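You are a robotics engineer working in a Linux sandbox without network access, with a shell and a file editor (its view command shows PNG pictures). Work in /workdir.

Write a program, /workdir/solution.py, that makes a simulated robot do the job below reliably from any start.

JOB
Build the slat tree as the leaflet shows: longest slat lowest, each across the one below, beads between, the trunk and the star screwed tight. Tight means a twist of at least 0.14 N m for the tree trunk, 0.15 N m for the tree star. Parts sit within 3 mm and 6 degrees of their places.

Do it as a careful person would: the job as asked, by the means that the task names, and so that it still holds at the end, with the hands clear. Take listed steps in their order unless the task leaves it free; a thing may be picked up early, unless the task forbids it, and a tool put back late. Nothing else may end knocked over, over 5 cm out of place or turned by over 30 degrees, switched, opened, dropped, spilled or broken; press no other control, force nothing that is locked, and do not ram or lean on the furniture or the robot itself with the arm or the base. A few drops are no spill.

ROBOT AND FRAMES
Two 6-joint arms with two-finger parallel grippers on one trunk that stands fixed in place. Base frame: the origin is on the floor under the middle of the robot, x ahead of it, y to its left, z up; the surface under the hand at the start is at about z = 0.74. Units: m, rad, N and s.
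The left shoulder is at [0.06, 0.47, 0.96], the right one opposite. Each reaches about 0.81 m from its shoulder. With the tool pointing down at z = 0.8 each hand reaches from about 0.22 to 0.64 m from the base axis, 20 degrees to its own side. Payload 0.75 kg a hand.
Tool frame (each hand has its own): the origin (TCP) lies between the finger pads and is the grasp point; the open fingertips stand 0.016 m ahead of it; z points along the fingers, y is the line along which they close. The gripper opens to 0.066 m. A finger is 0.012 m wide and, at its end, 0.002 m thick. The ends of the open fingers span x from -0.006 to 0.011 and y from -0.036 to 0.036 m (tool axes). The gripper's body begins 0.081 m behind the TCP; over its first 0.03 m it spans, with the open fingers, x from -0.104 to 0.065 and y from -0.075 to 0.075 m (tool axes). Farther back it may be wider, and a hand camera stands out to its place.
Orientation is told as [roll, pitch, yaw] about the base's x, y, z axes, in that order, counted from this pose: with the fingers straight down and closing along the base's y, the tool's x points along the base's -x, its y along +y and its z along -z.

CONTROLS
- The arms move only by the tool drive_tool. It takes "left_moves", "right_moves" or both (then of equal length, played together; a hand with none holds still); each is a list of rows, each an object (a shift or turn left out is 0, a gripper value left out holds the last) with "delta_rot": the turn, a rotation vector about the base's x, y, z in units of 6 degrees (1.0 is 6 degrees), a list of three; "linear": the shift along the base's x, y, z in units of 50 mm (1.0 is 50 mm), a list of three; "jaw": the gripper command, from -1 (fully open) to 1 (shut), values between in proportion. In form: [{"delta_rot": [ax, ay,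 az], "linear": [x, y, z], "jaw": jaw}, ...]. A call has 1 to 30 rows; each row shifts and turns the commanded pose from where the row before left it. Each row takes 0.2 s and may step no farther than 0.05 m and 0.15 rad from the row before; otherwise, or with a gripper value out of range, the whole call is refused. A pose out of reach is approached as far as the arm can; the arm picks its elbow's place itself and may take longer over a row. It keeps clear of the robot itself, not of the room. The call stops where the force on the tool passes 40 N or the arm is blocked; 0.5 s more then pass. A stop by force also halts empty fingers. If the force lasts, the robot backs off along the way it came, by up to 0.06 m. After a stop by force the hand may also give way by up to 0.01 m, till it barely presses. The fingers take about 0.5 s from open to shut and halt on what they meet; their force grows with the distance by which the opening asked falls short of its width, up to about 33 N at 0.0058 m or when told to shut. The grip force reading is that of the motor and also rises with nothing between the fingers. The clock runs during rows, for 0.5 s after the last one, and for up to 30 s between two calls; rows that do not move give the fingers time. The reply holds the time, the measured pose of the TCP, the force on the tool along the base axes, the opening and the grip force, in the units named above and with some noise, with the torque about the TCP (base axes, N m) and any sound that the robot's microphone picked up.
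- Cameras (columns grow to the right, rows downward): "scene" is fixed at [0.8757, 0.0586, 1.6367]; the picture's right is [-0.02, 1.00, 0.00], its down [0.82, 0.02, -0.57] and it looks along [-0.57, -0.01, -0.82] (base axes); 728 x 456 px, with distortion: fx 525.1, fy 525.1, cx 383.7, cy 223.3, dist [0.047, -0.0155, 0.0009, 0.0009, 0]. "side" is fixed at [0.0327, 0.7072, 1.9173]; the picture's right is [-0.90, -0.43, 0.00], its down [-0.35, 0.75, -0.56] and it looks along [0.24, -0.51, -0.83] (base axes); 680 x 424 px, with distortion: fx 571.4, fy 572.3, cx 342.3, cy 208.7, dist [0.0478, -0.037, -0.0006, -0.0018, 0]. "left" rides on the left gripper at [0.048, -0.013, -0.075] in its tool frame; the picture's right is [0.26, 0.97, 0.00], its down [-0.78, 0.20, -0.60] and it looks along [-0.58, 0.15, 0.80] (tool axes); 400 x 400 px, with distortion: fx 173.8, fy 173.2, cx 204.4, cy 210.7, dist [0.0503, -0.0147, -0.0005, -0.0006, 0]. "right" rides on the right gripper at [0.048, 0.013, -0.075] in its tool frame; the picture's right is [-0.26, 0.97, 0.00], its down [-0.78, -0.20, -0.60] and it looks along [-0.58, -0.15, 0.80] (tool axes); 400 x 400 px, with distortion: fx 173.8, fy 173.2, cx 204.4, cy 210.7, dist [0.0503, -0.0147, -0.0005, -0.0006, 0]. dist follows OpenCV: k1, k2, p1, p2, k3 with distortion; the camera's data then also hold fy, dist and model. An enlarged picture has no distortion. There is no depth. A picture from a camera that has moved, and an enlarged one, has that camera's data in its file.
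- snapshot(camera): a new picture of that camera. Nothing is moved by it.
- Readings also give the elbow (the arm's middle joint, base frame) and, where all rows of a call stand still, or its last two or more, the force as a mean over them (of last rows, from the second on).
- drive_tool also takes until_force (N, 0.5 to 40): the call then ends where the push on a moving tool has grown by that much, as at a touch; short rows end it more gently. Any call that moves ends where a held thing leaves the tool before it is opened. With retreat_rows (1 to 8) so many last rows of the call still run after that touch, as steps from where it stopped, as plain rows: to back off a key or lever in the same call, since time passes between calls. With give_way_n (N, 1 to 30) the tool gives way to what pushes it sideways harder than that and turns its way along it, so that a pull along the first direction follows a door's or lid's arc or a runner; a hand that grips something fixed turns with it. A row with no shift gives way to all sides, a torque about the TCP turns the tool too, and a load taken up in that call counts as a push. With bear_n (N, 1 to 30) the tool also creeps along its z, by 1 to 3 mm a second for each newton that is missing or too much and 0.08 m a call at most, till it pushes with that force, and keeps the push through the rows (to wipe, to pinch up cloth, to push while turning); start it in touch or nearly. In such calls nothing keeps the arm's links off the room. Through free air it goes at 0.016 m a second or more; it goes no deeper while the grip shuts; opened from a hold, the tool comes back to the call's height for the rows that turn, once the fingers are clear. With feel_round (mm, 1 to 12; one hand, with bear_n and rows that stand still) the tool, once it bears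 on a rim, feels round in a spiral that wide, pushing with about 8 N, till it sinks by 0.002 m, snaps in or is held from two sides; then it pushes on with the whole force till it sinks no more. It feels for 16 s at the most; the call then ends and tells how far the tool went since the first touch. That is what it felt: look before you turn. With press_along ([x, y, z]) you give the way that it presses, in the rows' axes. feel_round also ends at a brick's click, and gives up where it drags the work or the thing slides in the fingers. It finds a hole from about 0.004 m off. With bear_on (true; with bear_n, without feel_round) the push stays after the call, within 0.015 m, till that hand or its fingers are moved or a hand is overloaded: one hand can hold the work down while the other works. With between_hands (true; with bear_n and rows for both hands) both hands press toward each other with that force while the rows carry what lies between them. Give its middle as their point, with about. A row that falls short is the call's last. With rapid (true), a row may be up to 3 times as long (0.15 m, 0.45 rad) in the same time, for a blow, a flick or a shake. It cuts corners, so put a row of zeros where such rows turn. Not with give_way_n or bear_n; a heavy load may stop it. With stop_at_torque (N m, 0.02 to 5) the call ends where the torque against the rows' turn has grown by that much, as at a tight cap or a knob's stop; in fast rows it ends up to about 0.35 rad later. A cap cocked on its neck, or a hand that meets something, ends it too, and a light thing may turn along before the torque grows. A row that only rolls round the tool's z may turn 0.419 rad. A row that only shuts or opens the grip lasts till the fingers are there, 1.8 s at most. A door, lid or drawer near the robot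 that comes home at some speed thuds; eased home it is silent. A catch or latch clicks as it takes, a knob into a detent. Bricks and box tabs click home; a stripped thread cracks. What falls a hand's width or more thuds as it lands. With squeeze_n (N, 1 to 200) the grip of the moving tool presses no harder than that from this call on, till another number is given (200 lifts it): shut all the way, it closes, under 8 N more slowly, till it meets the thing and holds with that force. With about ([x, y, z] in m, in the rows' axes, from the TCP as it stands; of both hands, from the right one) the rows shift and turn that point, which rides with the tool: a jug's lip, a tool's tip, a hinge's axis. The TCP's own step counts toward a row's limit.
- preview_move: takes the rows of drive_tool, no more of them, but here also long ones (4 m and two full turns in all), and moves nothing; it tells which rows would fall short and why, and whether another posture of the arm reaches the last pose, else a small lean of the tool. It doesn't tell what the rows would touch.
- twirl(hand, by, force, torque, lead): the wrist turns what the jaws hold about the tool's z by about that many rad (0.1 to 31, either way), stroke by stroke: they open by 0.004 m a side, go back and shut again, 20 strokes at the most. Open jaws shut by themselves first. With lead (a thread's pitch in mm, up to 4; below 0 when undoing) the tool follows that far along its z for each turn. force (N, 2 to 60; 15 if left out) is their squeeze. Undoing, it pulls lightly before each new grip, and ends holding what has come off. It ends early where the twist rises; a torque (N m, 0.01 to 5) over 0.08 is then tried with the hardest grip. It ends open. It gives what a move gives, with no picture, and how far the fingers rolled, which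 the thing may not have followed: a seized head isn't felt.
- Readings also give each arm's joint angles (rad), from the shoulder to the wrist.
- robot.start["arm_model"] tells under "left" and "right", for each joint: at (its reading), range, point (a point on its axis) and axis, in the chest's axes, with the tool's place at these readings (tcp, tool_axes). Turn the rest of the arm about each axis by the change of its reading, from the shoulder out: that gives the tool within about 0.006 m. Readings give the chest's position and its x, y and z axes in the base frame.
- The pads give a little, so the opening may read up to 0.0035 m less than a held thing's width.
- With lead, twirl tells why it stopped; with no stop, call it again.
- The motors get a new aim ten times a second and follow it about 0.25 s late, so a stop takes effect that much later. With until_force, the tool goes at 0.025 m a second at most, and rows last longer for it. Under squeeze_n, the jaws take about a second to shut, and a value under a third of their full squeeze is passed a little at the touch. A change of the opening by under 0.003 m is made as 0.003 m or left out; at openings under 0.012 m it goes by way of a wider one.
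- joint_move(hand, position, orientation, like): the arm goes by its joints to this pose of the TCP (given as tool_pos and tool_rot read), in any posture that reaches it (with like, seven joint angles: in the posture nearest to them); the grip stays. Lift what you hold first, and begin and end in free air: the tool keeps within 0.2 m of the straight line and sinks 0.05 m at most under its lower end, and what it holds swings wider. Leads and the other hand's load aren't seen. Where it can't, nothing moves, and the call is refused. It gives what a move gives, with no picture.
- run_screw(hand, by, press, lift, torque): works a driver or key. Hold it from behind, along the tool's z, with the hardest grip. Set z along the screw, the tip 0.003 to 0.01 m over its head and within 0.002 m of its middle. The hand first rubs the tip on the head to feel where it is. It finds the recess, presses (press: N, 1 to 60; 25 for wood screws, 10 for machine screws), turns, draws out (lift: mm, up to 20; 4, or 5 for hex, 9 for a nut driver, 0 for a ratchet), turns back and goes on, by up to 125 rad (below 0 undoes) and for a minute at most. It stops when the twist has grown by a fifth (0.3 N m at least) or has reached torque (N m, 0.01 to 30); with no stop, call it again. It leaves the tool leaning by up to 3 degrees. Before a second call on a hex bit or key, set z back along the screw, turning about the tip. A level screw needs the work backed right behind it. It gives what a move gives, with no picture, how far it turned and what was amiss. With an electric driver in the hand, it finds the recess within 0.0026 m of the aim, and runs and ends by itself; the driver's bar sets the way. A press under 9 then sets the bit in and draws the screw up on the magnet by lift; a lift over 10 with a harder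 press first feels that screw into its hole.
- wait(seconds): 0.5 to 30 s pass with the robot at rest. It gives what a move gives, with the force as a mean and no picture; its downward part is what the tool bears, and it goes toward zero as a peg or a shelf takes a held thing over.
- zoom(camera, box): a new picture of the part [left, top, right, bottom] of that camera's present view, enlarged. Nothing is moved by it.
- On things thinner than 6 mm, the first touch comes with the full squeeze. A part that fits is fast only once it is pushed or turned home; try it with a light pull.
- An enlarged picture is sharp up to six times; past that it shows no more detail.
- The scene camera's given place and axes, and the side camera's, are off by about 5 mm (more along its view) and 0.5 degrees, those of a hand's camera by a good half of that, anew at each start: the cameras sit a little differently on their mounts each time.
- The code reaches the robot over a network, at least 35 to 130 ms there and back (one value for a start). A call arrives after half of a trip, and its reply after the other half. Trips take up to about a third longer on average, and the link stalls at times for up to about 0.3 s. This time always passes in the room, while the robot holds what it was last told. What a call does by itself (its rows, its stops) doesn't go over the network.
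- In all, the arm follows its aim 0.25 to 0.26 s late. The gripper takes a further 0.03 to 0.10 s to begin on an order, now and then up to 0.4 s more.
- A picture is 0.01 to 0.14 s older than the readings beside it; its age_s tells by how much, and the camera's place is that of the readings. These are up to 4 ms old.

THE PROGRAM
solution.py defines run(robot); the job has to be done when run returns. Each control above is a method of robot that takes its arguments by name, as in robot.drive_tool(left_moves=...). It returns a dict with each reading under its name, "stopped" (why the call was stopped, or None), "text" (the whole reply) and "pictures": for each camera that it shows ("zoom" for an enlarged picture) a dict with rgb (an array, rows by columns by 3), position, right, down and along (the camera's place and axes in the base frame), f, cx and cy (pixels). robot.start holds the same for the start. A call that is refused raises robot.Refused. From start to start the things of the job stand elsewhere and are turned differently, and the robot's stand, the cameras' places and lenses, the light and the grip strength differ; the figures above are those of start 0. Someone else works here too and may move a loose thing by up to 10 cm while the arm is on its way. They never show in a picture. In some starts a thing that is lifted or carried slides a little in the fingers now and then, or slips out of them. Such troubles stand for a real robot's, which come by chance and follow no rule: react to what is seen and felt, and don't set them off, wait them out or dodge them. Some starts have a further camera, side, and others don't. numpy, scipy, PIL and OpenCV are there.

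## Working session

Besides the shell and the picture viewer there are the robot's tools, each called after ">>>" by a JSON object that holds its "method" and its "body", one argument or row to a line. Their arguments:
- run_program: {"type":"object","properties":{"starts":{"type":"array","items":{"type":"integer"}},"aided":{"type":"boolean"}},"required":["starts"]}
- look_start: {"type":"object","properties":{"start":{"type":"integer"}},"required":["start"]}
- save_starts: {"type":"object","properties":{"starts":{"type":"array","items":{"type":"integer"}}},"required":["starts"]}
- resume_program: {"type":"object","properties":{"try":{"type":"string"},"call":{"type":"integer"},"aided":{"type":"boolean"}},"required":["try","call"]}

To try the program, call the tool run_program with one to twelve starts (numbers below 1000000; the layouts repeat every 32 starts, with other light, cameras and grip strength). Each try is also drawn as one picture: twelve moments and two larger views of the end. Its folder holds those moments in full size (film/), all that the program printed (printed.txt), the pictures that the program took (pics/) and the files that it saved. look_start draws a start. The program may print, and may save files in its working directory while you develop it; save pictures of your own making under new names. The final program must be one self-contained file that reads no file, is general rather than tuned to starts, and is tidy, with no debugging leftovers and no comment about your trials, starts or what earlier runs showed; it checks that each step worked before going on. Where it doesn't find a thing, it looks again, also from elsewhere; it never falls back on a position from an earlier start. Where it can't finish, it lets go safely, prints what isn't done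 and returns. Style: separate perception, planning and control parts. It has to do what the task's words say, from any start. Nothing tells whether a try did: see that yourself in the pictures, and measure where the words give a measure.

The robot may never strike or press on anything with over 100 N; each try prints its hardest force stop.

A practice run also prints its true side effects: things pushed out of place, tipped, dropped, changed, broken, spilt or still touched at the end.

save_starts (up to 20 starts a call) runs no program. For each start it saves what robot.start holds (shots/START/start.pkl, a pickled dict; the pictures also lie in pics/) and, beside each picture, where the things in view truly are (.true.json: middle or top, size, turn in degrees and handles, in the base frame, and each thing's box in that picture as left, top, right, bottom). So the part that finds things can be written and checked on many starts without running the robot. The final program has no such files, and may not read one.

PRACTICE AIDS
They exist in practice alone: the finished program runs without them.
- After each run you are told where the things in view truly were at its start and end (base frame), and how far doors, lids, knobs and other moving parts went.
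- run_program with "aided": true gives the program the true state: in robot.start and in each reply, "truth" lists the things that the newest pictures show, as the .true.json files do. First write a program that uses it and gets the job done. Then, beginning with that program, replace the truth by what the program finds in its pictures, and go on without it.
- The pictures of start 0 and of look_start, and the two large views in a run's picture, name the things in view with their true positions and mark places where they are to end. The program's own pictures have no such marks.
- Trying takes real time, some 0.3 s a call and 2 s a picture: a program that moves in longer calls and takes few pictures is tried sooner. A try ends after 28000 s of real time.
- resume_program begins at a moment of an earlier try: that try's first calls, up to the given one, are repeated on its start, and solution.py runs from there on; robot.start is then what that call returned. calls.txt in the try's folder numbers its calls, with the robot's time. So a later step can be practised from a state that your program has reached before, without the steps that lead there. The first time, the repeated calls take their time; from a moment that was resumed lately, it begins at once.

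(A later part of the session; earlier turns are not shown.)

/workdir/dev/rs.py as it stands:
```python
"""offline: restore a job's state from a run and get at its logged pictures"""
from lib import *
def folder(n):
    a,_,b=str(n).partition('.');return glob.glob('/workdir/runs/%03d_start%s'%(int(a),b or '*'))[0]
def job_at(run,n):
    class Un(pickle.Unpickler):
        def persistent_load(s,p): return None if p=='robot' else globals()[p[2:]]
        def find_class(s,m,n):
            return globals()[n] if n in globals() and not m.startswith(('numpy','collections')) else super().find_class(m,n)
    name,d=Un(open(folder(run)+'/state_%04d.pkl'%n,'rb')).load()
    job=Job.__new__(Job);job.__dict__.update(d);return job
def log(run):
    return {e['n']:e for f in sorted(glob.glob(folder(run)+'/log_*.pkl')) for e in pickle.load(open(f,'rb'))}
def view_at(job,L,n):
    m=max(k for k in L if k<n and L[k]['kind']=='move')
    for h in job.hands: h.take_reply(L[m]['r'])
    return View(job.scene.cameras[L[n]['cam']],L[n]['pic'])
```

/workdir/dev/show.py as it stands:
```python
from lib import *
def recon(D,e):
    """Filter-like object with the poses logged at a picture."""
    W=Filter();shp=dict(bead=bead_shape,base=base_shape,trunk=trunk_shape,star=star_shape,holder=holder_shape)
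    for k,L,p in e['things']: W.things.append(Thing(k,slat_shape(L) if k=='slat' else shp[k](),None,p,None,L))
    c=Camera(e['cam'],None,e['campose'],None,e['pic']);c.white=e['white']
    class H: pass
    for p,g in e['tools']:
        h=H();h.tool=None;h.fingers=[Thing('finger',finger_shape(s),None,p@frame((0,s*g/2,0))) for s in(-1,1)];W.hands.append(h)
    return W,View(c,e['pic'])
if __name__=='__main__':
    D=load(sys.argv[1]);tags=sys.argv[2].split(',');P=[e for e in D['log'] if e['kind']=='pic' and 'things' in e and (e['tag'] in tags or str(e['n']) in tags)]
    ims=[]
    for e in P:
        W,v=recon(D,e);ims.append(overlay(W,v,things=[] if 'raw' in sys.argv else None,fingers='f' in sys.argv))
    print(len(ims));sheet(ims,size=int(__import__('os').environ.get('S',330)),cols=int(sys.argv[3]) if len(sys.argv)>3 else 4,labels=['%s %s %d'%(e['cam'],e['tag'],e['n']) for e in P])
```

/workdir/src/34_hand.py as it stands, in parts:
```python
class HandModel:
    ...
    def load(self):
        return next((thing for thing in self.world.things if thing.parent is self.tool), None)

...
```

```bash
cd /workdir; cat src/54_skills*
```

```text
# ======================================================================================
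# Control, 2: skills, each guided and checked by the cameras
# ======================================================================================

IN_HAND = np.r_[np.array([1.0, 0.5, 1.0]) * MM, np.array([0.7, 2.0, 0.7]) * DEG]
HOLDING_DOWN = 24 * MM, -0.3
SQUEEZES = {'bead': 14}     # N; out of a hard grip a round bead would shoot far
TIGHT = 0.25        # N m as read, which leaves room for the wrist's friction


class Skills:
    def __init__(self, scene, planner):
        self.scene, self.world, self.planner = scene, scene.world, planner

    def travel(self, hand, pose):
        hand.leave()
        goal = hand.joints_for(pose)
        if np.abs(goal - hand.arm.read).max() > 0.03:
            routes = (Router(self.scene, hand, goal, room).route() for room in (TRAVEL_ROOM, 12 * MM, 7 * MM))
            stops = next(filter(None, routes), None)
            if stops is None:
                raise Setback(f'the {hand.name} hand has no free way')
            hand.swing(stops)

    def make_way(self, body, poses, point):
        """Sends the other hand out of the way of a body's poses, to where it sees the point; a loaded one only at need."""
        hand, other = body.hand, body.hand.other()
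        if not other.way_out:
            hand.leave()
            rivals = np.vstack([body.balls(q) for q in [hand.arm.read] + [hand.joints_for(pose) for pose in poses]])
            if not other.load() or clearances(Body.of(other).balls(other.arm.read), rivals).min() < 30 * MM:
                self.travel(other, self.planner.standby(other, point, rivals))

    def sight(self, hand, thing, point, radius=30 * MM):
        """Makes sure that a thing is where it is thought to be, by the hand's own camera if that can see it."""
        view = self.scene.snapshot(hand.name)
        verdicts = [self.scene.measure([view], thing)[thing]]
        if radius or verdicts[0] < 1:
            verdicts.append(self.scene.measure([self.scene.close_up(hand.name, point(), radius or 50 * MM)], thing)[thing])
        for name in [hand.other().name] + self.scene.fixed:
            if max(verdicts) < 1 and (min(verdicts) == 0 or thing.parent or len(self.world.family(thing)) > 1):
                verdicts.append(self.scene.watch([name], point(), max(radius, 0.6 * thing.length, 60 * MM), thing)[thing])
        if max(verdicts) < 1:
            thing.credit = 0
            self.scene.take_stock(view)
            raise Setback(f'the {thing.kind} is not where it was')

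    def approach(self, grasp):
        """Brings the open fingers round a thing."""
        hand, thing = grasp.hand, grasp.thing
        hand.leave()
        hand.grip(grasp.opening)
        self.travel(hand, grasp.pose(grasp.hover))
        self.sight(hand, thing, lambda: carry(grasp.pose(), (0, 0, PAD)), 30 * MM * (thing.kind in ('base', 'trunk') or thing.lying()))
        hand.way_out, hand.opening = [grasp.pose(grasp.hover)], grasp.opening
        hand.slide(grasp.pose(max(grasp.hover - 15 * MM, 20 * MM)), grasp.pose(20 * MM), step=6 * MM)
        self.sight(hand, thing, lambda: carry(grasp.pose(), (0, 0, PAD)), 0)
        for rise in (10 * MM, 4 * MM, 0):
            hand.sink(grasp.pose(rise))

    def pick(self, grasp):
        hand, thing = grasp.hand, grasp.thing
        self.approach(grasp)
        if not hand.holds(grasp.width, SQUEEZES.get(thing.kind, 200)):
            raise Setback(f'the fingers missed the {thing.kind}')
        error = hand.miss(grasp.pose(), (0, 0, PAD)) @ hand.pose()[:3, :3] * (1, 0, 1)
        self.world.reset(thing, shifted(grasp.grip, error), hand.tool, IN_HAND)
        self.world.loosen(thing, np.array([0, 0, 0, 0.4, 0, 0.25]) * grasp.roll)      # the pads may hold it by its edges
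        lifts = [shifted(hand.pose(), rise * MM * UP) for rise in (45, 30, 18)]
        space = Space(self.scene, Body.of(hand))
        hand.way_out = [next((pose for pose in lifts if space.gaps(hand.joints_for(pose)).min() > 12 * MM),
                             lifts[-1 if thing.kind == 'slat' else 0])]
        hand.leave()
        self.check_load(hand)

    def check_load(self, hand):
        """Looks how a lifted part sits in the fingers, and lifts it by as much as it has slid down."""
        load = hand.load()
        height = load.place()[2]
        if load.kind == 'trunk':        # only from the side can one see how far the rod has slid
            self.world.loosen(load, np.r_[12 * MM * np.abs(load.local[:3, 2]), 0, 0, 0])
            self.scene.watch([hand.other().name] + self.scene.fixed, load.above(COLLAR_HEIGHT), 70 * MM, load)
        self.sight(hand, load, load.place, max(25 * MM, load.length / 4, HOLDS[load.kind][3] / 2))
        if load.place()[2] < height - 7 * MM:
            hand.slide(shifted(hand.pose(), (height - load.place()[2] + 5 * MM) * UP))

    def draw(self, rake):
        hand, thing = rake.hand, rake.thing
        self.approach(rake)
        for _ in range(5):
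            if hand.miss(rake.pose(), (0, 0, FINGERTIP))[2] < 6 * MM:       # else it has slid off
                hand.bear(6 * MM)
            hand.press(Rake.WAY / 5)
        thing.local = shifted(thing.local, Rake.WAY)
        self.world.loosen(thing, spread(8, 8))
        hand.way_out = [shifted(hand.pose(), 45 * MM * UP)]
        hand.leave()

    def carry_over(self, hand, target, aside=np.zeros(3)):
        """Brings a load over a target. Gives the tool's pose for each height, and the depth to be had."""
        load = hand.load()
        _, yaw, depth = self.planner.lowering(hand, load, load.local, target, hand.arm.read)
        if yaw is None:
            raise Setback(f'the {load.kind} cannot be brought down as it is held')

        def goal(rise):
            return target.pose(yaw, rise) @ inverse(load.local)

        pose = shifted(goal(HOVER), goal(0)[:3, :3] @ aside * (1, 1, 0))
        if Space(self.scene, Body.of(hand)).cost([goal(HOVER), pose]) == np.inf:
            pose = goal(HOVER)
        self.make_way(Body.of(hand), [pose, goal(0), goal(-depth)], target.point())
        self.travel(hand, pose)
        self.world.loosen(load, SLID / 6)
        hand.way_out, hand.opening = [goal(HOVER)], np.clip(hand.gap + 15 * MM, HOLDS[load.kind][0], FULL_GAP)
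        return goal, depth

    def set_down(self, hand, target):
        load = hand.load()
        for view in filter(None, self.scene.close_ups(self.scene.fixed, target.point(), 0.14)):
            self.scene.take_stock(view)
        goal, _ = self.carry_over(hand, target)
        self.scene.measure([self.scene.snapshot(hand.name)])
        hand.slide(goal(18 * MM), step=6 * MM)
        if load.kind in ('trunk', 'star'):      # these topple unless they are truly upright
            self.scene.watch(self.scene.cameras, load.above(HOLDS[load.kind][3] / 2), 0.6 * HOLDS[load.kind][3])
            hand.slide(goal(12 * MM))
        for rise in (8 * MM, 2 * MM):
            hand.sink(goal(rise), load.local[:3, 3])
        if target.sunk(load) < -9 * MM:
            raise Setback(f'something lies under the {load.kind}')
        hand.press((target.sunk(load) - 3 * MM) * UP)
        self.world.reset(load, resting(load.place(), heading(load.pose())), None, spread(2, 3, 0.1, 0.05))
        hand.grip(hand.opening)
        hand.way_out = [shifted(hand.pose(), (HOLDS[load.kind][3] - HOLDS[load.kind][2] + HOVER) * UP)]
        hand.leave()
        self.sight(hand, load, load.place, 0)

    def line_up(self, hand, goal, target, base):
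        """Comes down to just over a pin while all cameras compare it with the load's hole."""
        load, other = hand.load(), hand.other().name
        hand.slide(goal(HOVER), goal(20 * MM), step=6 * MM)
        hand.sink(goal(13 * MM), load.local[:3, 3])
        views = self.scene.close_ups([other] + self.scene.fixed, load.place(), max(0.55 * load.length, 30 * MM))
        if self.scene.measure(views + [self.scene.close_up(hand.name, target.point() + 13 * MM * UP, 30 * MM)], base)[load] < 1:
            self.sight(hand, load, load.place, 0)
        hand.sink(goal(8 * MM), load.local[:3, 3])
        self.scene.watch([other], target.point() + 8 * MM * UP, 30 * MM)
        hand.sink(goal(4 * MM), load.local[:3, 3])
        for rise in (3.5 * MM, 3 * MM, 2 * MM):
            if norm(hand.miss(goal(0), load.local[:3, 3])[:2]) > 0.7 * MM:
                hand.nudge(hand.miss(goal(rise), load.local[:3, 3]))
        return norm(hand.miss(goal(0), load.local[:3, 3])[:2]) < 1.3 * MM

    def enter(self, hand, goal, target, base, entry):
        """Presses a load gently on its pin, and tells whether it is seen to be over it by the entry.

        It looks before it presses harder, as a pin that has missed the hole would push the load out of the fingers.
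        """
        load = hand.load()
        for push in (5.5 * MM, 11 * MM):
            for _ in range(8):
                if target.sunk(load) < entry + 2 * MM and hand.lag[2] > -push:
                    astray = hand.miss(goal(0), load.local[:3, 3]) * (1, 1, 0) * (target.sunk(load) < entry and norm(hand.lag[:2]) < 2.5 * MM)
                    hand.press(astray - max(0.5 * MM, 3.5 * MM - 1.5 * norm(astray)) * UP)
            self.world.loosen(load, SLID / 3)
            self.world.loosen(base, spread(0.5))
            if self.scene.watch([hand.name, hand.other().name], target.point(), max(0.45 * load.length, 30 * MM), base)[load] < 1:
                self.sight(hand, load, load.place, 0)
            offset = norm((load.place() - target.point())[:2])
            if target.sunk(load) > entry or offset > 3 * MM:
                break
        return target.sunk(load) > entry and offset < 8 * MM

    def thread(self, hand, target, pin, entry):
        """Lowers a load's hole over a pin, by the entry at least, and on as far as the hand has room."""
        load, base = hand.load(), pin.root()
        goal, depth = self.carry_over(hand, target, np.array([-15, 22 * hand.side, 0]) * MM)
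        self.world.loosen(base, spread(0.5))
        self.sight(hand, pin, lambda: (target.point() + load.place()) / 2, 45 * MM)
        doubt = self.world.doubt(load, pin, target.point())
        for offset in np.array([0, 0, 0, 2.5, -2.5]) * MM:
            target.offset = offset * doubt
            if self.line_up(hand, goal, target, base) and self.enter(hand, goal, target, base, entry):
                break
            hand.ease()
            if strain(hand.joints_for(goal(0))) == np.inf:
                raise Setback(f'the {load.kind} has slid so that its pin is out of reach')
        else:
            raise Setback(f'the {load.kind} does not go over its pin')
        while target.screwed and hand.lag[2] > -8 * MM and target.sunk(load) < 14 * MM:
            hand.press(-3 * MM * UP)
        while target.sunk(load) < depth - 3 * MM:
            before = target.sunk(load)
            hand.press(hand.miss(goal(-min(depth - 1 * MM, before + 20 * MM)), load.local[:3, 3]))
            if target.sunk(load) < before + 3 * MM:
                break

    def hold_down(self, hand, base, yaw, lean):
        """Presses the base on the table so that it cannot turn."""
        self.make_way(Body(hand, PRESS_GAP), press_approach(base, yaw, lean), base.place())
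        hand.leave()
        hand.grip(PRESS_GAP)
        self.travel(hand, press_approach(base, yaw, lean)[0])
        self.sight(hand, base, lambda: base.above(STUD_TOP))
        poses = press_approach(base, yaw, lean)
        hand.way_out, hand.opening = poses[1::-1], 0
        hand.slide(poses[1])
        for pose in poses[2:]:
            hand.sink(pose)
        hand.bear(*HOLDING_DOWN)
        self.world.loosen(base, spread(1))
        self.world.loosen(hand.tool, spread(1, 0.3, 1, 0.3))
        self.sight(hand, base, lambda: base.above(STUD_TOP))
        self.check_hold(hand, base)

    @staticmethod
    def check_hold(hand, base):
        tips = carry(hand.pose(), PRESSING_TIPS) - base.above(BASE_HEIGHT)
        if abs(tips[2]) > 6 * MM or not 18 * MM < norm(tips[:2]) < 42 * MM:
            raise Setback('the fingertips are not on the base')

    @staticmethod
    def spin(hand, end):
        """Turns the trunk clockwise by its rod, up to a reading of the wrist. Tells whether it resisted.

        The thin rod then rolls out of the pads, as it would under a push.
        """
        hand.bear(0)
        start = hand.arm.read[5]
        for reading in np.linspace(start, end, 5)[1:]:
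            if hand.roll(reading - hand.arm.read[5], 0.11, stop_at_torque=0.2) or hand.gap < 0.5 * ROD_RADIUS:
                return True
        return False

    @staticmethod
    def stroke(hand, star, end):
        """Presses on the star and turns it clockwise, up to a reading of the wrist. Tells whether it came tight."""
        before, tight = hand.arm.read[5], False
        for _ in range(4):
            if tight or hand.arm.read[5] > end - 0.15:
                break
            hand.bear(10 * MM)
            if hand.roll(end - hand.arm.read[5], 0.11, stop_at_torque=0.2) or hand.twist > 0.13:
                hand.other().bear(*HOLDING_DOWN)
                hand.bear(10 * MM)
                tight = any(hand.roll(0.04) or hand.twist >= TIGHT for _ in range(8))
        hand.ease()
        star.local = star.local @ frame(axes=turn_z(before - hand.arm.read[5]))
        return tight

    def regrip(self, grasp, base, period):
        """Opens, winds the wrist back and shuts on the same part again.

        The hand doesn't follow small shifts of the part: staying put draws it back, following would walk the base away.
        """
        hand, part = grasp.hand, grasp.thing
        hand.grip(grasp.opening)
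        self.world.loosen(base, spread(1.5, 3))
        self.world.loosen(part, spread(0.1, 3, 0.8, 0.3))
        self.scene.measure([self.scene.snapshot(hand.name)], base)
        if hand.arm.read[5] - period > -3:
            hand.roll(-period)
        self.sight(hand, part, part.place, 0)
        miss = part.above(carry(grasp.local, (0, 0, PAD))[2]) - carry(hand.pose(), (0, 0, PAD))
        miss[:2] *= max(0.0, 1 - 2.5 * MM / (norm(miss[:2]) + 1e-9))
        if norm(miss[:2]) > 0.7 * MM or abs(miss[2]) > 3 * MM:
            hand.nudge(miss)
        if not hand.holds(grasp.width):
            raise Setback(f'the fingers missed the {part.kind}')

    def wrench(self, hand, base, yaw, lean, sweep):
        """One stroke on the trunk's collar, taken from the side. Gives the greatest twist."""
        hand.leave()
        hand.grip(42 * MM)
        self.travel(hand, collar_pose(base, yaw, lean, 0.07))
        self.sight(hand, base, lambda: base.above(BASE_HEIGHT + 20 * MM), 40 * MM)
        hand.way_out, hand.opening = [collar_pose(base, yaw, lean, 0.07)], 44 * MM
        hand.slide(collar_pose(base, yaw, lean, 0.022))
        hand.slide(collar_pose(base, yaw, lean), step=5 * MM)
        if not hand.holds(2 * COLLAR_RADIUS):
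            raise Setback("the fingers missed the trunk's collar")
        twists = []
        for k in range(1, int(round(sweep / (6 * DEG))) + 1):
            hand.drive([{'delta_rot': [0, 0, -0.25]}] * 4 + [STILL] * 2)
            hand.way_out = [collar_pose(base, yaw - k * 6 * DEG, lean, 0.07)]
            twists.append(hand.twist)
        hand.leave()
        self.world.loosen(base, spread(2))
        return float(np.mean(twists[-3:]))
```

```bash
cd /workdir; cat dev/many.py | head -40; ls runs/036_start4/pics | head -80 | tr '\n' ' '; grep -E "^ *(8[5-9]|9[0-9]|10[0-9]) " runs/036_start4/calls.txt | cut -c1-200
```

```text
from lib import *
from show import recon
import os
ims=[];L=[]
for spec in sys.argv[2:]:
    run,_,ns=spec.partition(':');D=load(run)
    for e in D['log']:
        if e['kind']=='pic' and str(e['n']) in ns.split(','):
            if 'things' in e and not os.environ.get('RAW'):
                W,v=recon(D,e)
                for h in W.hands: h.body_balls=lambda q:np.zeros((1,4));h.arm=type('A',(),{'read':None})
                ims.append(overlay(W,v))
            else: ims.append(e['pic']['rgb'])
            L.append('%s %d %s %s'%(run,e['n'],e['cam'][:2],e['tag']))
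sheet(ims,cols=int(sys.argv[1]),size=int(os.environ.get('S',350)),labels=L)
000_left.json 000_left.png 000_right.json 000_right.png 000_scene.json 000_scene.png 000_side.json 000_side.png 004_scene.json 004_scene.png 005_side.json 005_side.png 006_zoom.json 006_zoom.png 007_zoom.json 007_zoom.png 008_zoom.json 008_zoom.png 009_zoom.json 009_zoom.png 013_left.json 013_left.png 015_left.json 015_left.png 018_left.json 018_left.png 020_left.json 020_left.png 026_right.json 026_right.png 028_right.json 028_right.png 031_right.json 031_right.png 033_right.json 033_right.png 041_right.json 041_right.png 043_right.json 043_right.png 051_right.json 051_right.png 052_zoom.json 052_zoom.png 053_zoom.json 053_zoom.png 057_right.json 057_right.png 067_right.json 067_right.png 072_right.json 072_right.png 073_zoom.json 073_zoom.png 075_right.json 075_right.png 082_zoom.json 082_zoom.png 083_zoom.json 083_zoom.png 084_zoom.json 084_zoom.png 085_right.json 085_right.png 087_zoom.json 087_zoom.png 088_zoom.json 088_zoom.png 092_left.json 092_left.png 093_zoom.json 093_zoom.png 100_left.json 100_left.png 101_zoom.json 101_zoom.png 102_zoom.json 102_zoom.png 103_zoom.json 103_zoom.png 85 143.5 s zoom
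86 145.3 s snapshot
87 146.0 s zoom
88 146.6 s zoom
89 147.2 s zoom
90 147.9 s zoom
91 151.2 s drive_tool
92 153.8 s drive_tool
93 154.4 s zoom
94 154.5 s zoom
95 160.8 s drive_tool
96 164.1 s drive_tool
97 164.2 s snapshot
98 166.1 s drive_tool
99 166.2 s zoom
100 166.2 s zoom
101 166.3 s zoom
102 166.4 s zoom
103 170.2 s drive_tool
104 171.9 s drive_tool
105 173.7 s drive_tool
106 175.4 s drive_tool
107 177.4 s drive_tool
108 178.0 s zoom
109 178.1 s zoom
```

```bash
cd /workdir; cat src/60_job*
```

```text
# ======================================================================================
# The job
# ======================================================================================

LAYERS = [layer for length in SLAT_LENGTHS for layer in (('slat', length), ('bead', 0))][:-1]
PATIENCE = 7                # setbacks in one step
STAR_DRAG = 1 * DEG         # the star turns the top slat clockwise as it comes tight


class Job:
    """Takes whichever step is next by the state of the tree, so that a setback only means looking again."""

    def __init__(self, robot):
        self.robot, self.world = robot, Filter()
        self.hands = self.world.hands = [Hand(robot, self.world, name) for name in ('left', 'right')]
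        self.left, self.right = self.hands
        self.scene = Scene(robot, self.world)
        self.planner = Planner(self.scene)
        self.skills = Skills(self.scene, self.planner)
        self.base = self.stance = None
        self.finished = set()       # parts that are placed or tight, and checks that are passed
        self.setbacks, self.squarings, self.troubled = Counter(), Counter(), False

    def run(self):
        while self.steps_left() and self.setbacks[self.steps_left()[0][0]] < PATIENCE:
            name, step = self.steps_left()[0]
            if self.troubled or self.table_changed():
                step = partial(self.recover, self.setbacks[name])
            self.troubled = not self.attempt(name, step)
        any(self.attempt('clear the hands', self.clear_hands) for _ in range(3))
        left = [name for name, _ in self.steps_left()]
        print('Not done: ' + '; '.join(left) if left else 'The tree is built.')

    def attempt(self, name, step):
        try:
            step()
            return True
        except Exception as trouble:
            print(f'To {name}: {trouble}')
            self.setbacks[name] += 1
            return False

    def table_changed(self):
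        """Whether a thing on the table seems to be gone, and the hands are free to look into that."""
        return not any(hand.way_out for hand in self.hands) and any(thing.absences > 2 for thing in self.world.things if not thing.parent)

    def recover(self, setbacks):
        """Backs out, takes a load aside or, if that didn't help, lays it down, and looks again."""
        for hand in self.hands:
            hand.leave()
        for hand in self.hands:
            if hand.load():
                self.put_aside(hand, keep=setbacks % 3 != 2 and hand.load().credit > 0)
        self.look_again()

    # The state of the tree

    def riders(self, thing, *kinds):
        return [rider for rider in self.world.things if thing and rider.parent is thing and rider.kind in kinds]

    @property
    def trunk(self):
        return next(iter(self.riders(self.base, 'trunk')), None)

    @property
    def stack(self):
        return sorted(self.riders(self.trunk, 'slat', 'bead'), key=lambda part: part.local[2, 3])

    @property
    def star(self):
        return next(iter(self.riders(self.trunk, 'star')), None)

    def tip(self):
        return self.trunk.above(TRUNK_HEIGHT)

    def seat(self):
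        """The height on the trunk at which the next part comes to rest."""
        return self.stack[-1].local[2, 3] + HOLDS[self.stack[-1].kind][3] if self.stack else COLLAR_HEIGHT

    def slat_yaw(self, k):
        """Halfway between square to the slat below and square to the lowest, so that errors don't add up."""
        ideal = heading(self.stack[0].pose()) + k // 2 * np.pi / 2
        lead = STAR_DRAG if k == len(LAYERS) - 1 and not self.star else 0
        return ideal + lead + wrap(heading(self.stack[k - 2].pose()) + np.pi / 2 - ideal, np.pi) / 2

    def askew(self, k):
        return wrap(self.slat_yaw(k) - heading(self.stack[k].pose()), np.pi)

    def needs_squaring(self, k):
        """The top slat gets the least leeway, as the star will turn it a little. Each try at a slat adds some."""
        leeway = ((1.4 if k == len(LAYERS) - 1 else 2.2) + 0.5 * self.squarings[k]) * DEG
        return not self.star and not any(hand.load() for hand in self.hands) and self.squarings[k] < 7 and abs(self.askew(k)) > leeway

    def steps_left(self):
        stack, done = self.stack, self.finished
        steps = [('look round', 'survey' in done, self.survey),
                 ('set the base within reach', self.base in done and self.base in self.world.things, self.place_base),
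                 ('put the trunk on the base', self.trunk, self.set_trunk),
                 ('screw the trunk tight', self.trunk in done, self.screw_trunk)]
        for k, (kind, _) in enumerate(LAYERS):
            steps.append((f'thread {kind} {k // 2 + 1}', k < len(stack), self.add_layer))
            if kind == 'slat' and k:
                steps.append((f'set slat {k // 2 + 1} across', k < len(stack) and not self.needs_squaring(k), partial(self.square, k)))
        steps += [('check the slats', 'slats' in done or self.setbacks['check the slats'] > 2, self.check_slats),
                  ('put the star on', self.star, self.set_star),
                  ('screw the star tight', self.star in done, self.screw_star), ('check the tree', 'tree' in done, self.check_tree)]
        return [(name, step) for name, is_done, step in steps if not is_done]

    # Looking

    def park(self):
        for hand in self.hands:
            hand.leave()
        for hand in self.hands:
            if not hand.load():
                self.skills.travel(hand, self.planner.parking(hand))

    def look_from_afar(self):
        views = {name: self.scene.snapshot(name) for name in self.scene.fixed}
        for view in views.values():
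            self.scene.take_stock(view)
        for point in ((0.38, -0.17), (0.38, 0.17), (0.55, -0.1), (0.55, 0.2)):
            view = self.scene.close_up('scene', np.r_[point, TABLE_Z], 0.19)
            if view:
                self.scene.take_stock(view)
        self.scene.note_clutter(views['scene'])

    def look_round(self, enough=lambda: False):
        """Each empty hand in turn shows its camera the table from several sides, till enough is found."""
        for hand in self.hands:
            if not hand.load() and not enough():
                self.park()
                hand.grip(FULL_GAP)
                for pose in self.planner.viewpoints(hand):
                    if not enough() and self.planner.is_free(hand, pose):
                        self.skills.travel(hand, pose)
                        self.scene.take_stock(self.scene.snapshot(hand.name))
                self.park()

    def survey(self):
        for name in self.scene.fixed:
            self.scene.take_stock(View(self.scene.cameras[name], self.robot.start['pictures'][name]))
        self.park()
        self.look_from_afar()
        self.scene.release()
        self.look_round()
        self.finished.add('survey')

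    def locate_tree(self):
        """Makes sure of the place and heading of what has been built so far."""
        base = self.base
        self.world.loosen(base, spread(1, 3))
        views = [view for view in (self.scene.close_up(name, base.above(0.1), 0.19) for name in self.scene.fixed) if view]
        if self.scene.measure(views, base)[base] < 1:
            any(self.scene.relocate(view, base, 0.12) for view in views)
        if self.scene.trace_slats(views, base)[base] < 1 and self.trunk in self.finished:
            raise Setback('the tree is not to be seen')
        self.planner.work_spot = base.place()[:2]

    def inspect_top(self):
        """A loose trunk or star may have come off its pin, and a part that was lost may have gone over it."""
        for part in (self.star, self.trunk):
            if part and part not in self.finished:
                if self.scene.watch(self.scene.cameras, part.above(HOLDS[part.kind][3] / 2), 0.6 * HOLDS[part.kind][3], part)[part] < 0:
                    self.world.forget(part)
        if not self.trunk:
            kind, length, pin, height = 'trunk', 0, self.base, STUD_TOP - 8 * MM
        elif len(self.stack) < len(LAYERS):
            kind, length, pin, height = *LAYERS[len(self.stack)], self.trunk, self.seat()
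        else:
            kind, length, pin, height = 'star', 0, self.trunk, TRUNK_HEIGHT - 9 * MM
        if not self.star and not any(hand.load() for hand in self.hands) and pin in self.finished:
            options = [(frame((0, 0, height), turn_z(yaw)), ON_PIN, length) for yaw in (ANY_YAW[:12] if kind in SKEWS else [0])]
            views = [self.scene.close_up(name, pin.above(height + HOLDS[kind][3] / 2), 0.11) for name in self.scene.cameras]
            part = next(filter(None, (self.scene.adopt(view, kind, options, pin) for view in views if view)), None)
            if part and sum(self.scene.measure([view])[part] for view in views) < 1:      # from above, a lower slat can feign it
                self.world.forget(part)

    def look_again(self):
        self.park()
        if self.trunk:
            self.locate_tree()
        if self.base in self.world.things:
            self.inspect_top()
        self.look_from_afar()
        for thing in self.world.things:
            thing.absences = 0

    def find(self, kind, length=0):
        """The part of a kind that a hand holds, else the one that lies nearest to the work."""
        def candidates():
            held = [hand.load() for hand in self.hands if hand.load() and hand.load().kind == kind]
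            loose = [thing for thing in self.scene.loose(kind, length) if thing.credit > 0]
            spot = self.planner.work_spot
            return held or sorted(loose, key=lambda thing: (
                len(thing.witnesses) < 2, self.planner.tried[thing], norm(thing.place()[:2] - spot) if kind == 'bead' else 0))

        self.look_round(candidates)
        if not candidates():
            raise Setback(f'no {kind} is to be seen')
        return candidates()[0]

    # Fetching

    def fetch(self, thing, target, hands):
        """Ends with the thing in a hand that can bring it to the target, if need be by way of the table."""
        for _ in range(3):
            if thing.parent is None:
                grasp = self.planner.grasp_for(thing, target, hands)
                self.planner.tried.update([thing, grasp and (thing, grasp.style)])
                if grasp is None:
                    self.draw_out(thing)
                    raise Setback(f'the {thing.kind} was out of reach')
                self.skills.make_way(Body(grasp.hand, grasp.opening), grasp.approach(), np.r_[self.planner.work_spot, TABLE_Z])
                self.skills.pick(grasp)
            hand = next(hand for hand in self.hands if hand.load() is thing)
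            if not target or (hand in hands and self.planner.lowering(hand, thing, thing.local, target)[0] < np.inf):
                return hand
            self.put_aside(hand, target, hands)
        raise Setback(f'no grasp of the {thing.kind} serves')

    def draw_out(self, thing):
        """Rakes a slat or a bead away from the deck, once the parts in its way are laid aside."""
        if thing.kind not in ('slat', 'bead') or thing.place()[0] > 0.25 or thing.credit < 2:
            return
        way = np.vstack([thing.balls() + np.r_[share * Rake.WAY, 0] for share in np.linspace(0, 1.2, 5)])
        self.scene.clutter = np.vstack([self.scene.clutter, way])
        for other in self.scene.all('slat') + self.scene.all('bead'):
            if other.parent is None and other.place()[0] > thing.place()[0] and clearances(other.balls(), way).min() < 5 * MM:
                self.put_aside(self.fetch(other, None, self.hands))
        rake = self.planner.raking(thing)
        if rake:
            self.skills.make_way(Body(rake.hand, rake.opening), rake.approach(), np.r_[self.planner.work_spot, TABLE_Z])
            self.skills.draw(rake)

    def put_aside(self, hand, target=None, hands=(), keep=False):
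        load = hand.load()
        place = self.planner.resting_place(hand, load, load.local, target, hands)
        if place is None and not keep:
            raise Setback(f'there is no place to lay the {load.kind} down')
        if place:
            (self.skills.carry_over if keep else self.skills.set_down)(hand, place)

    def hold_base(self, hand, stance=None):
        """Has a hand press on the base, in a given stance or in the best one."""
        if hand.way_out and stance in (None, self.stance):
            return self.skills.check_hold(hand, self.base)
        hand.leave()
        stances = [stance] if stance else [(hand, *option[1:]) for option in self.planner.presses(hand, self.base)]
        if not stances:
            raise Setback('there is no room to hold the base')
        self.stance = stances[0]
        self.skills.hold_down(hand, self.base, *self.stance[1:])

    # The leaflet's steps

    def place_base(self):
        base = self.find('base')
        if base.parent is None:
            self.planner.choose_work_spot(base)
        for thing in self.planner.in_the_way():
            if base.parent:
                self.put_aside(self.fetch(base, None, self.hands))
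            self.put_aside(self.fetch(thing, None, self.hands))
        spot = np.r_[self.planner.work_spot, TABLE_Z]
        if base.parent or norm(base.place() - spot) > 3 * MM:
            target = Target(spot.copy)
            self.skills.set_down(self.fetch(base, target, self.hands), target)
        self.base = base
        self.finished.add(base)

    def collar_plan(self):
        """A stance in which one hand holds the base, and the other hand's stroke on the collar."""
        stances = [(hand, *option[1:]) for hand in self.hands for option in self.planner.presses(hand, self.base)[:16:2]]
        for hand, yaw, lean in [self.stance] + stances:
            rivals = Body(hand, PRESS_GAP).balls(hand.joints_for(press_pose(self.base, yaw, lean)))
            stroke = self.planner.collar_stroke(hand.other(), self.base, self.trunk, rivals)
            if stroke:
                return (hand, yaw, lean), stroke
        raise Setback("there is no room to reach the trunk's collar")

    def mount(self, part, pin, height):
        self.world.reset(part, frame((0, 0, height), turn_z(heading(part.pose()) - heading(pin.pose()))), pin, ON_PIN * (1, 1, 1, 1, 1, 0.3))

    def set_on(self, part, pin, height):
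        """Lets a threaded part down on its pin. Held from above, it gets a first turn and stays in the fingers."""
        target = Target(lambda: pin.above(height), spared=self.world.family(self.base), upright=part.kind == 'star', screwed=True)
        hand = self.fetch(part, target, [self.right])
        if pin is self.base:
            self.hold_base(self.left)
            self.skills.check_load(hand)
        self.skills.thread(hand, target, pin, 2.5 * MM)
        self.hold_base(self.left)
        from_above = slant(part.local) < 8 * DEG
        self.mount(part, pin, height - min(target.sunk(part), 7 * MM))      # any more is a slide in the fingers
        hand.way_out = [shifted(hand.pose(), 55 * MM * UP)]
        if not from_above:
            hand.leave()
        elif part.kind == 'trunk':
            self.skills.spin(hand, 2.5)
        else:
            self.skills.stroke(hand, part, 2.5)

    def take_hold(self, grasp, period):
        """Has the fingers shut on a part that is to be turned, with the wrist wound back."""
        self.hold_base(self.left)
        if grasp.hand.way_out:
            grasp.hand.opening = grasp.opening
            self.skills.regrip(grasp, self.base, period)
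            self.skills.check_hold(self.left, self.base)
        else:
            self.skills.approach(grasp)
            if not grasp.hand.holds(grasp.width):
                raise Setback(f'the fingers missed the {grasp.thing.kind}')

    def set_trunk(self):
        self.set_on(self.find('trunk'), self.base, STUD_TOP)

    def screw_trunk(self):
        trunk, hand = self.trunk, self.right
        grasp = Grasp(hand, trunk, hand.azimuth(trunk.place()) + 2.5 - heading(trunk.pose()), 0)
        resisted = False
        for _ in range(10):
            self.world.loosen(trunk, spread(0.1, 0, 1))
            self.scene.watch([self.left.name], trunk.above(COLLAR_HEIGHT / 2), 40 * MM, self.base)
            if trunk.local[2, 3] < BASE_HEIGHT + (5 if resisted else 0.7) * MM:
                break
            self.take_hold(grasp, 5.1)
            grasp.opening, resisted = 18 * MM, self.skills.spin(hand, 2.55)
        hand.leave()
        stance, stroke = self.collar_plan()
        holder = stance[0]
        holder.other().leave()
        self.hold_base(holder, stance)
        twists = [0.0]
        while twists[-1] < 0.27 and min(twists[-3:]) < 0.19:        # the arm's own friction reads as up to 0.18 N m
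            if len(twists) > 5:
                raise Setback('the trunk is not tight yet')
            twists.append(self.skills.wrench(holder.other(), self.base, *stroke))
        self.finished.add(trunk)
        holder.leave()

    def add_layer(self):
        k, seat = len(self.stack), self.seat()
        part = self.find(*LAYERS[k])
        if k == 0:
            yaws = self.planner.first_heading(self.left, self.base, part, self.tip()) + ANY_YAW[::6]
        else:
            yaws = self.slat_yaw(k) + ANY_YAW[::12] if part.kind == 'slat' else ANY_YAW
        target = Target(self.tip, yaws, TRUNK_HEIGHT - seat, self.world.family(self.base))
        hand = self.fetch(part, target, self.hands)
        self.skills.thread(hand, target, self.trunk, 5 * MM)
        self.mount(part, self.trunk, seat)
        try:
            hand.leave()
            self.world.loosen(self.base, spread(0.7))
            self.scene.watch([hand.other().name], part.place(), max(0.6 * part.length, 40 * MM), part)
            self.skills.sight(hand, part, part.place, 0)
        except Setback:
            self.world.forget(part)
            raise

    def square(self, k):
        """Sets a slat across the one below by shutting the fingers on it. What lies on it may turn along."""
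        slat = self.stack[k]
        self.measure_slats()
        if not self.needs_squaring(k):
            return
        self.squarings[k] += 1 if abs(self.askew(k)) < 12 * DEG else 0.25
        grasp = self.planner.squaring(slat, np.clip(self.askew(k), -10 * DEG, 10 * DEG), self.world.family(self.base))
        if grasp:
            self.skills.make_way(Body(grasp.hand, grasp.opening), grasp.approach(), self.tip())
            self.skills.approach(grasp)
            if grasp.hand.holds(grasp.width):
                turned = frame(axes=turn_z(wrap(heading(grasp.hand.pose()) - heading(slat.pose()), np.pi)))
                for part in self.stack[k:]:
                    part.local = part.local @ turned
            grasp.hand.leave()
            self.measure_slats()

    def measure_slats(self):
        self.world.loosen(self.base, spread(0.7))
        for slat in self.stack[::2]:
            self.world.loosen(slat, spread(0.2, 3))
        return self.scene.trace_slats(self.scene.close_ups(self.scene.cameras, self.trunk.above(0.1), 0.13), self.base)

    def check_slats(self):
        verdicts = self.measure_slats()
        if any(verdicts[slat] < 0 for slat in self.stack[::2]):
            raise Setback('not all slats are to be seen in their places')
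        self.finished.add('slats')

    def set_star(self):
        self.set_on(self.find('star'), self.trunk, TRUNK_HEIGHT)

    def screw_star(self):
        star, hand = self.star, self.right
        grasp = min((Grasp(hand, star, yaw, 0) for yaw in (0, np.pi)), key=lambda grasp: abs(hand.joints_for(grasp.pose())[5] + 1.2))
        grasp.opening, grasp.hover = FULL_GAP, 52 * MM
        for _ in range(24):
            self.take_hold(grasp, np.pi)
            if self.skills.stroke(hand, star, 2.4):
                self.finished.add(star)
                return
        raise Setback('the star does not come tight')

    def check_tree(self):
        self.park()
        self.locate_tree()
        self.check_slats()
        if any(abs(self.askew(k)) > 6 * DEG for k in range(2, len(LAYERS), 2)):
            raise Setback('a slat is not square to the others')
        self.finished.add('tree')

    def clear_hands(self):
        for hand in self.hands:
            hand.leave()
            if hand.load():
                self.put_aside(hand)
        self.park()


def run(robot):
    Job(robot).run()
```

```bash
cd /workdir/dev; S=380 python many.py 4 36.4:68,69,70,94,97,102 && echo ok; python - <<'E'
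from rs import *
import glob,pickle
d='../runs/036_start4'
L=[e for f in sorted(glob.glob(d+'/log_*.pkl')) for e in pickle.load(open(f,'rb')) if e['kind']=='pic' and e.get('truth')]
for e in L:
    if 55<=e['n']<=122:
        print(e['n'],e['cam'],[(t['name'][:8],np.round(t['centre'],3).tolist(),t.get('yaw')) for t in e['truth'] if t['name'] in('trunk holder','tree trunk','tree star')])
E
```

```text
ok
57 right [('tree tru', [0.519, -0.098, 0.838], -157.0), ('tree sta', [0.55, -0.171, 0.781], -67.0), ('trunk ho', [0.535, -0.134, 0.748], -67.0)]
58 right [('tree tru', [0.519, -0.098, 0.838], -157.0), ('tree sta', [0.55, -0.171, 0.781], -67.0), ('trunk ho', [0.535, -0.134, 0.748], -67.0)]
60 right [('tree tru', [0.519, -0.098, 0.838], -157.0), ('tree sta', [0.55, -0.171, 0.781], -67.0), ('trunk ho', [0.535, -0.134, 0.748], -67.0)]
66 left [('tree tru', [0.519, -0.097, 0.839], -157.0), ('tree sta', [0.55, -0.171, 0.781], -67.0), ('trunk ho', [0.535, -0.134, 0.748], -67.0)]
67 scene [('tree tru', [0.519, -0.097, 0.839], -157.0), ('tree sta', [0.55, -0.171, 0.781], -67.0), ('trunk ho', [0.535, -0.134, 0.748], -67.0)]
68 side [('tree tru', [0.519, -0.097, 0.839], -157.0), ('tree sta', [0.55, -0.171, 0.781], -67.0), ('trunk ho', [0.535, -0.134, 0.748], -67.0)]
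69 right [('tree tru', [0.52, -0.097, 0.84], -157.0), ('tree sta', [0.55, -0.171, 0.781], -67.0), ('trunk ho', [0.535, -0.134, 0.748], -67.0)]
70 right [('tree tru', [0.52, -0.097, 0.84], -157.0), ('tree sta', [0.55, -0.171, 0.781], -67.0), ('trunk ho', [0.535, -0.134, 0.748], -67.0)]
71 left [('tree tru', [0.52, -0.097, 0.84], -157.0), ('tree sta', [0.55, -0.171, 0.781], -67.0), ('trunk ho', [0.535, -0.134, 0.748], -67.0)]
74 left [('tree tru', [0.52, -0.097, 0.843], -157.0), ('tree sta', [0.55, -0.171, 0.781], -67.0), ('trunk ho', [0.535, -0.134, 0.748], -67.0)]
75 left [('tree tru', [0.52, -0.097, 0.843], -157.0), ('tree sta', [0.55, -0.171, 0.781], -67.0), ('trunk ho', [0.535, -0.134, 0.748], -67.0)]
81 left [('tree tru', [0.52, -0.096, 0.845], -157.0), ('tree sta', [0.55, -0.171, 0.781], -68.0), ('trunk ho', [0.535, -0.134, 0.748], -68.0)]
82 left [('tree tru', [0.52, -0.096, 0.845], -157.0), ('tree sta', [0.55, -0.171, 0.781], -68.0), ('trunk ho', [0.535, -0.134, 0.748], -68.0)]
83 left [('tree tru', [0.52, -0.096, 0.845], -157.0), ('tree sta', [0.55, -0.171, 0.781], -68.0), ('trunk ho', [0.535, -0.134, 0.748], -68.0)]
84 scene [('tree tru', [0.52, -0.096, 0.845], -157.0), ('tree sta', [0.55, -0.171, 0.781], -68.0), ('trunk ho', [0.535, -0.134, 0.748], -68.0)]
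85 side [('tree tru', [0.52, -0.096, 0.845], -157.0), ('tree sta', [0.55, -0.171, 0.781], -68.0), ('trunk ho', [0.535, -0.134, 0.748], -68.0)]
86 right [('tree tru', [0.52, -0.096, 0.846], -157.0), ('tree sta', [0.55, -0.171, 0.781], -68.0), ('trunk ho', [0.535, -0.134, 0.748], -68.0)]
87 right [('tree tru', [0.52, -0.096, 0.846], -157.0), ('tree sta', [0.55, -0.171, 0.781], -68.0), ('trunk ho', [0.535, -0.134, 0.748], -68.0)]
88 left [('tree tru', [0.52, -0.096, 0.846], -157.0), ('tree sta', [0.55, -0.171, 0.781], -68.0), ('trunk ho', [0.535, -0.134, 0.748], -68.0)]
89 scene [('tree tru', [0.52, -0.096, 0.846], -157.0), ('tree sta', [0.55, -0.171, 0.781], -68.0), ('trunk ho', [0.535, -0.134, 0.748], -68.0)]
90 side [('tree tru', [0.52, -0.096, 0.846], -157.0), ('tree sta', [0.55, -0.171, 0.781], -68.0), ('trunk ho', [0.535, -0.134, 0.748], -68.0)]
93 scene [('tree tru', [0.521, -0.096, 0.847], -157.0), ('tree sta', [0.55, -0.171, 0.781], -68.0), ('trunk ho', [0.535, -0.134, 0.748], -68.0)]
94 side [('tree tru', [0.521, -0.096, 0.847], -157.0), ('tree sta', [0.55, -0.171, 0.781], -68.0), ('trunk ho', [0.535, -0.134, 0.748], -68.0)]
97 right [('tree tru', [0.469, -0.026, 0.85], -135.0), ('tree sta', [0.512, -0.114, 0.781], -55.0), ('trunk ho', [0.488, -0.08, 0.748], -55.0)]
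99 left [('tree tru', [0.471, -0.023, 0.85], -135.0), ('tree sta', [0.512, -0.114, 0.782], -55.0), ('trunk ho', [0.488, -0.08, 0.748], -55.0)]
100 right [('tree tru', [0.471, -0.023, 0.85], -135.0), ('tree sta', [0.512, -0.114, 0.782], -55.0), ('trunk ho', [0.488, -0.08, 0.748], -55.0)]
101 scene [('tree tru', [0.471, -0.023, 0.85], -135.0), ('tree sta', [0.512, -0.114, 0.782], -55.0), ('trunk ho', [0.488, -0.08, 0.748], -55.0)]
102 side [('tree tru', [0.472, -0.023, 0.85], -135.0), ('tree sta', [0.512, -0.114, 0.782], -55.0), ('trunk ho', [0.488, -0.08, 0.748], -55.0)]
108 scene [('tree tru', [0.47, -0.028, 0.849], -131.0), ('tree sta', [0.512, -0.114, 0.782], -55.0), ('trunk ho', [0.488, -0.08, 0.748], -55.0)]
109 side [('tree tru', [0.47, -0.028, 0.849], -131.0), ('tree sta', [0.512, -0.114, 0.782], -55.0), ('trunk ho', [0.488, -0.08, 0.748], -55.0)]
110 scene [('tree tru', [0.47, -0.028, 0.849], -131.0), ('tree sta', [0.512, -0.114, 0.782], -55.0), ('trunk ho', [0.488, -0.08, 0.748], -55.0)]
111 side [('tree tru', [0.47, -0.028, 0.849], -131.0), ('tree sta', [0.512, -0.114, 0.782], -55.0), ('trunk ho', [0.488, -0.08, 0.748], -55.0)]
114 right [('tree tru', [0.449, 0.022, 0.852], -132.0), ('tree sta', [0.512, -0.114, 0.781], -55.0), ('trunk ho', [0.488, -0.08, 0.748], -55.0)]
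116 left [('tree tru', [0.454, 0.031, 0.849], -134.0), ('tree sta', [0.512, -0.114, 0.781], -55.0), ('trunk ho', [0.488, -0.08, 0.748], -55.0)]
117 right [('tree tru', [0.454, 0.031, 0.849], -134.0), ('tree sta', [0.512, -0.114, 0.781], -55.0), ('trunk ho', [0.488, -0.08, 0.748], -55.0)]
118 scene [('tree tru', [0.454, 0.031, 0.849], -134.0), ('tree sta', [0.512, -0.114, 0.781], -55.0), ('trunk ho', [0.488, -0.08, 0.748], -55.0)]
119 side [('tree tru', [0.454, 0.031, 0.849], -134.0), ('tree sta', [0.512, -0.114, 0.781], -55.0), ('trunk ho', [0.488, -0.08, 0.748], -55.0)]
```

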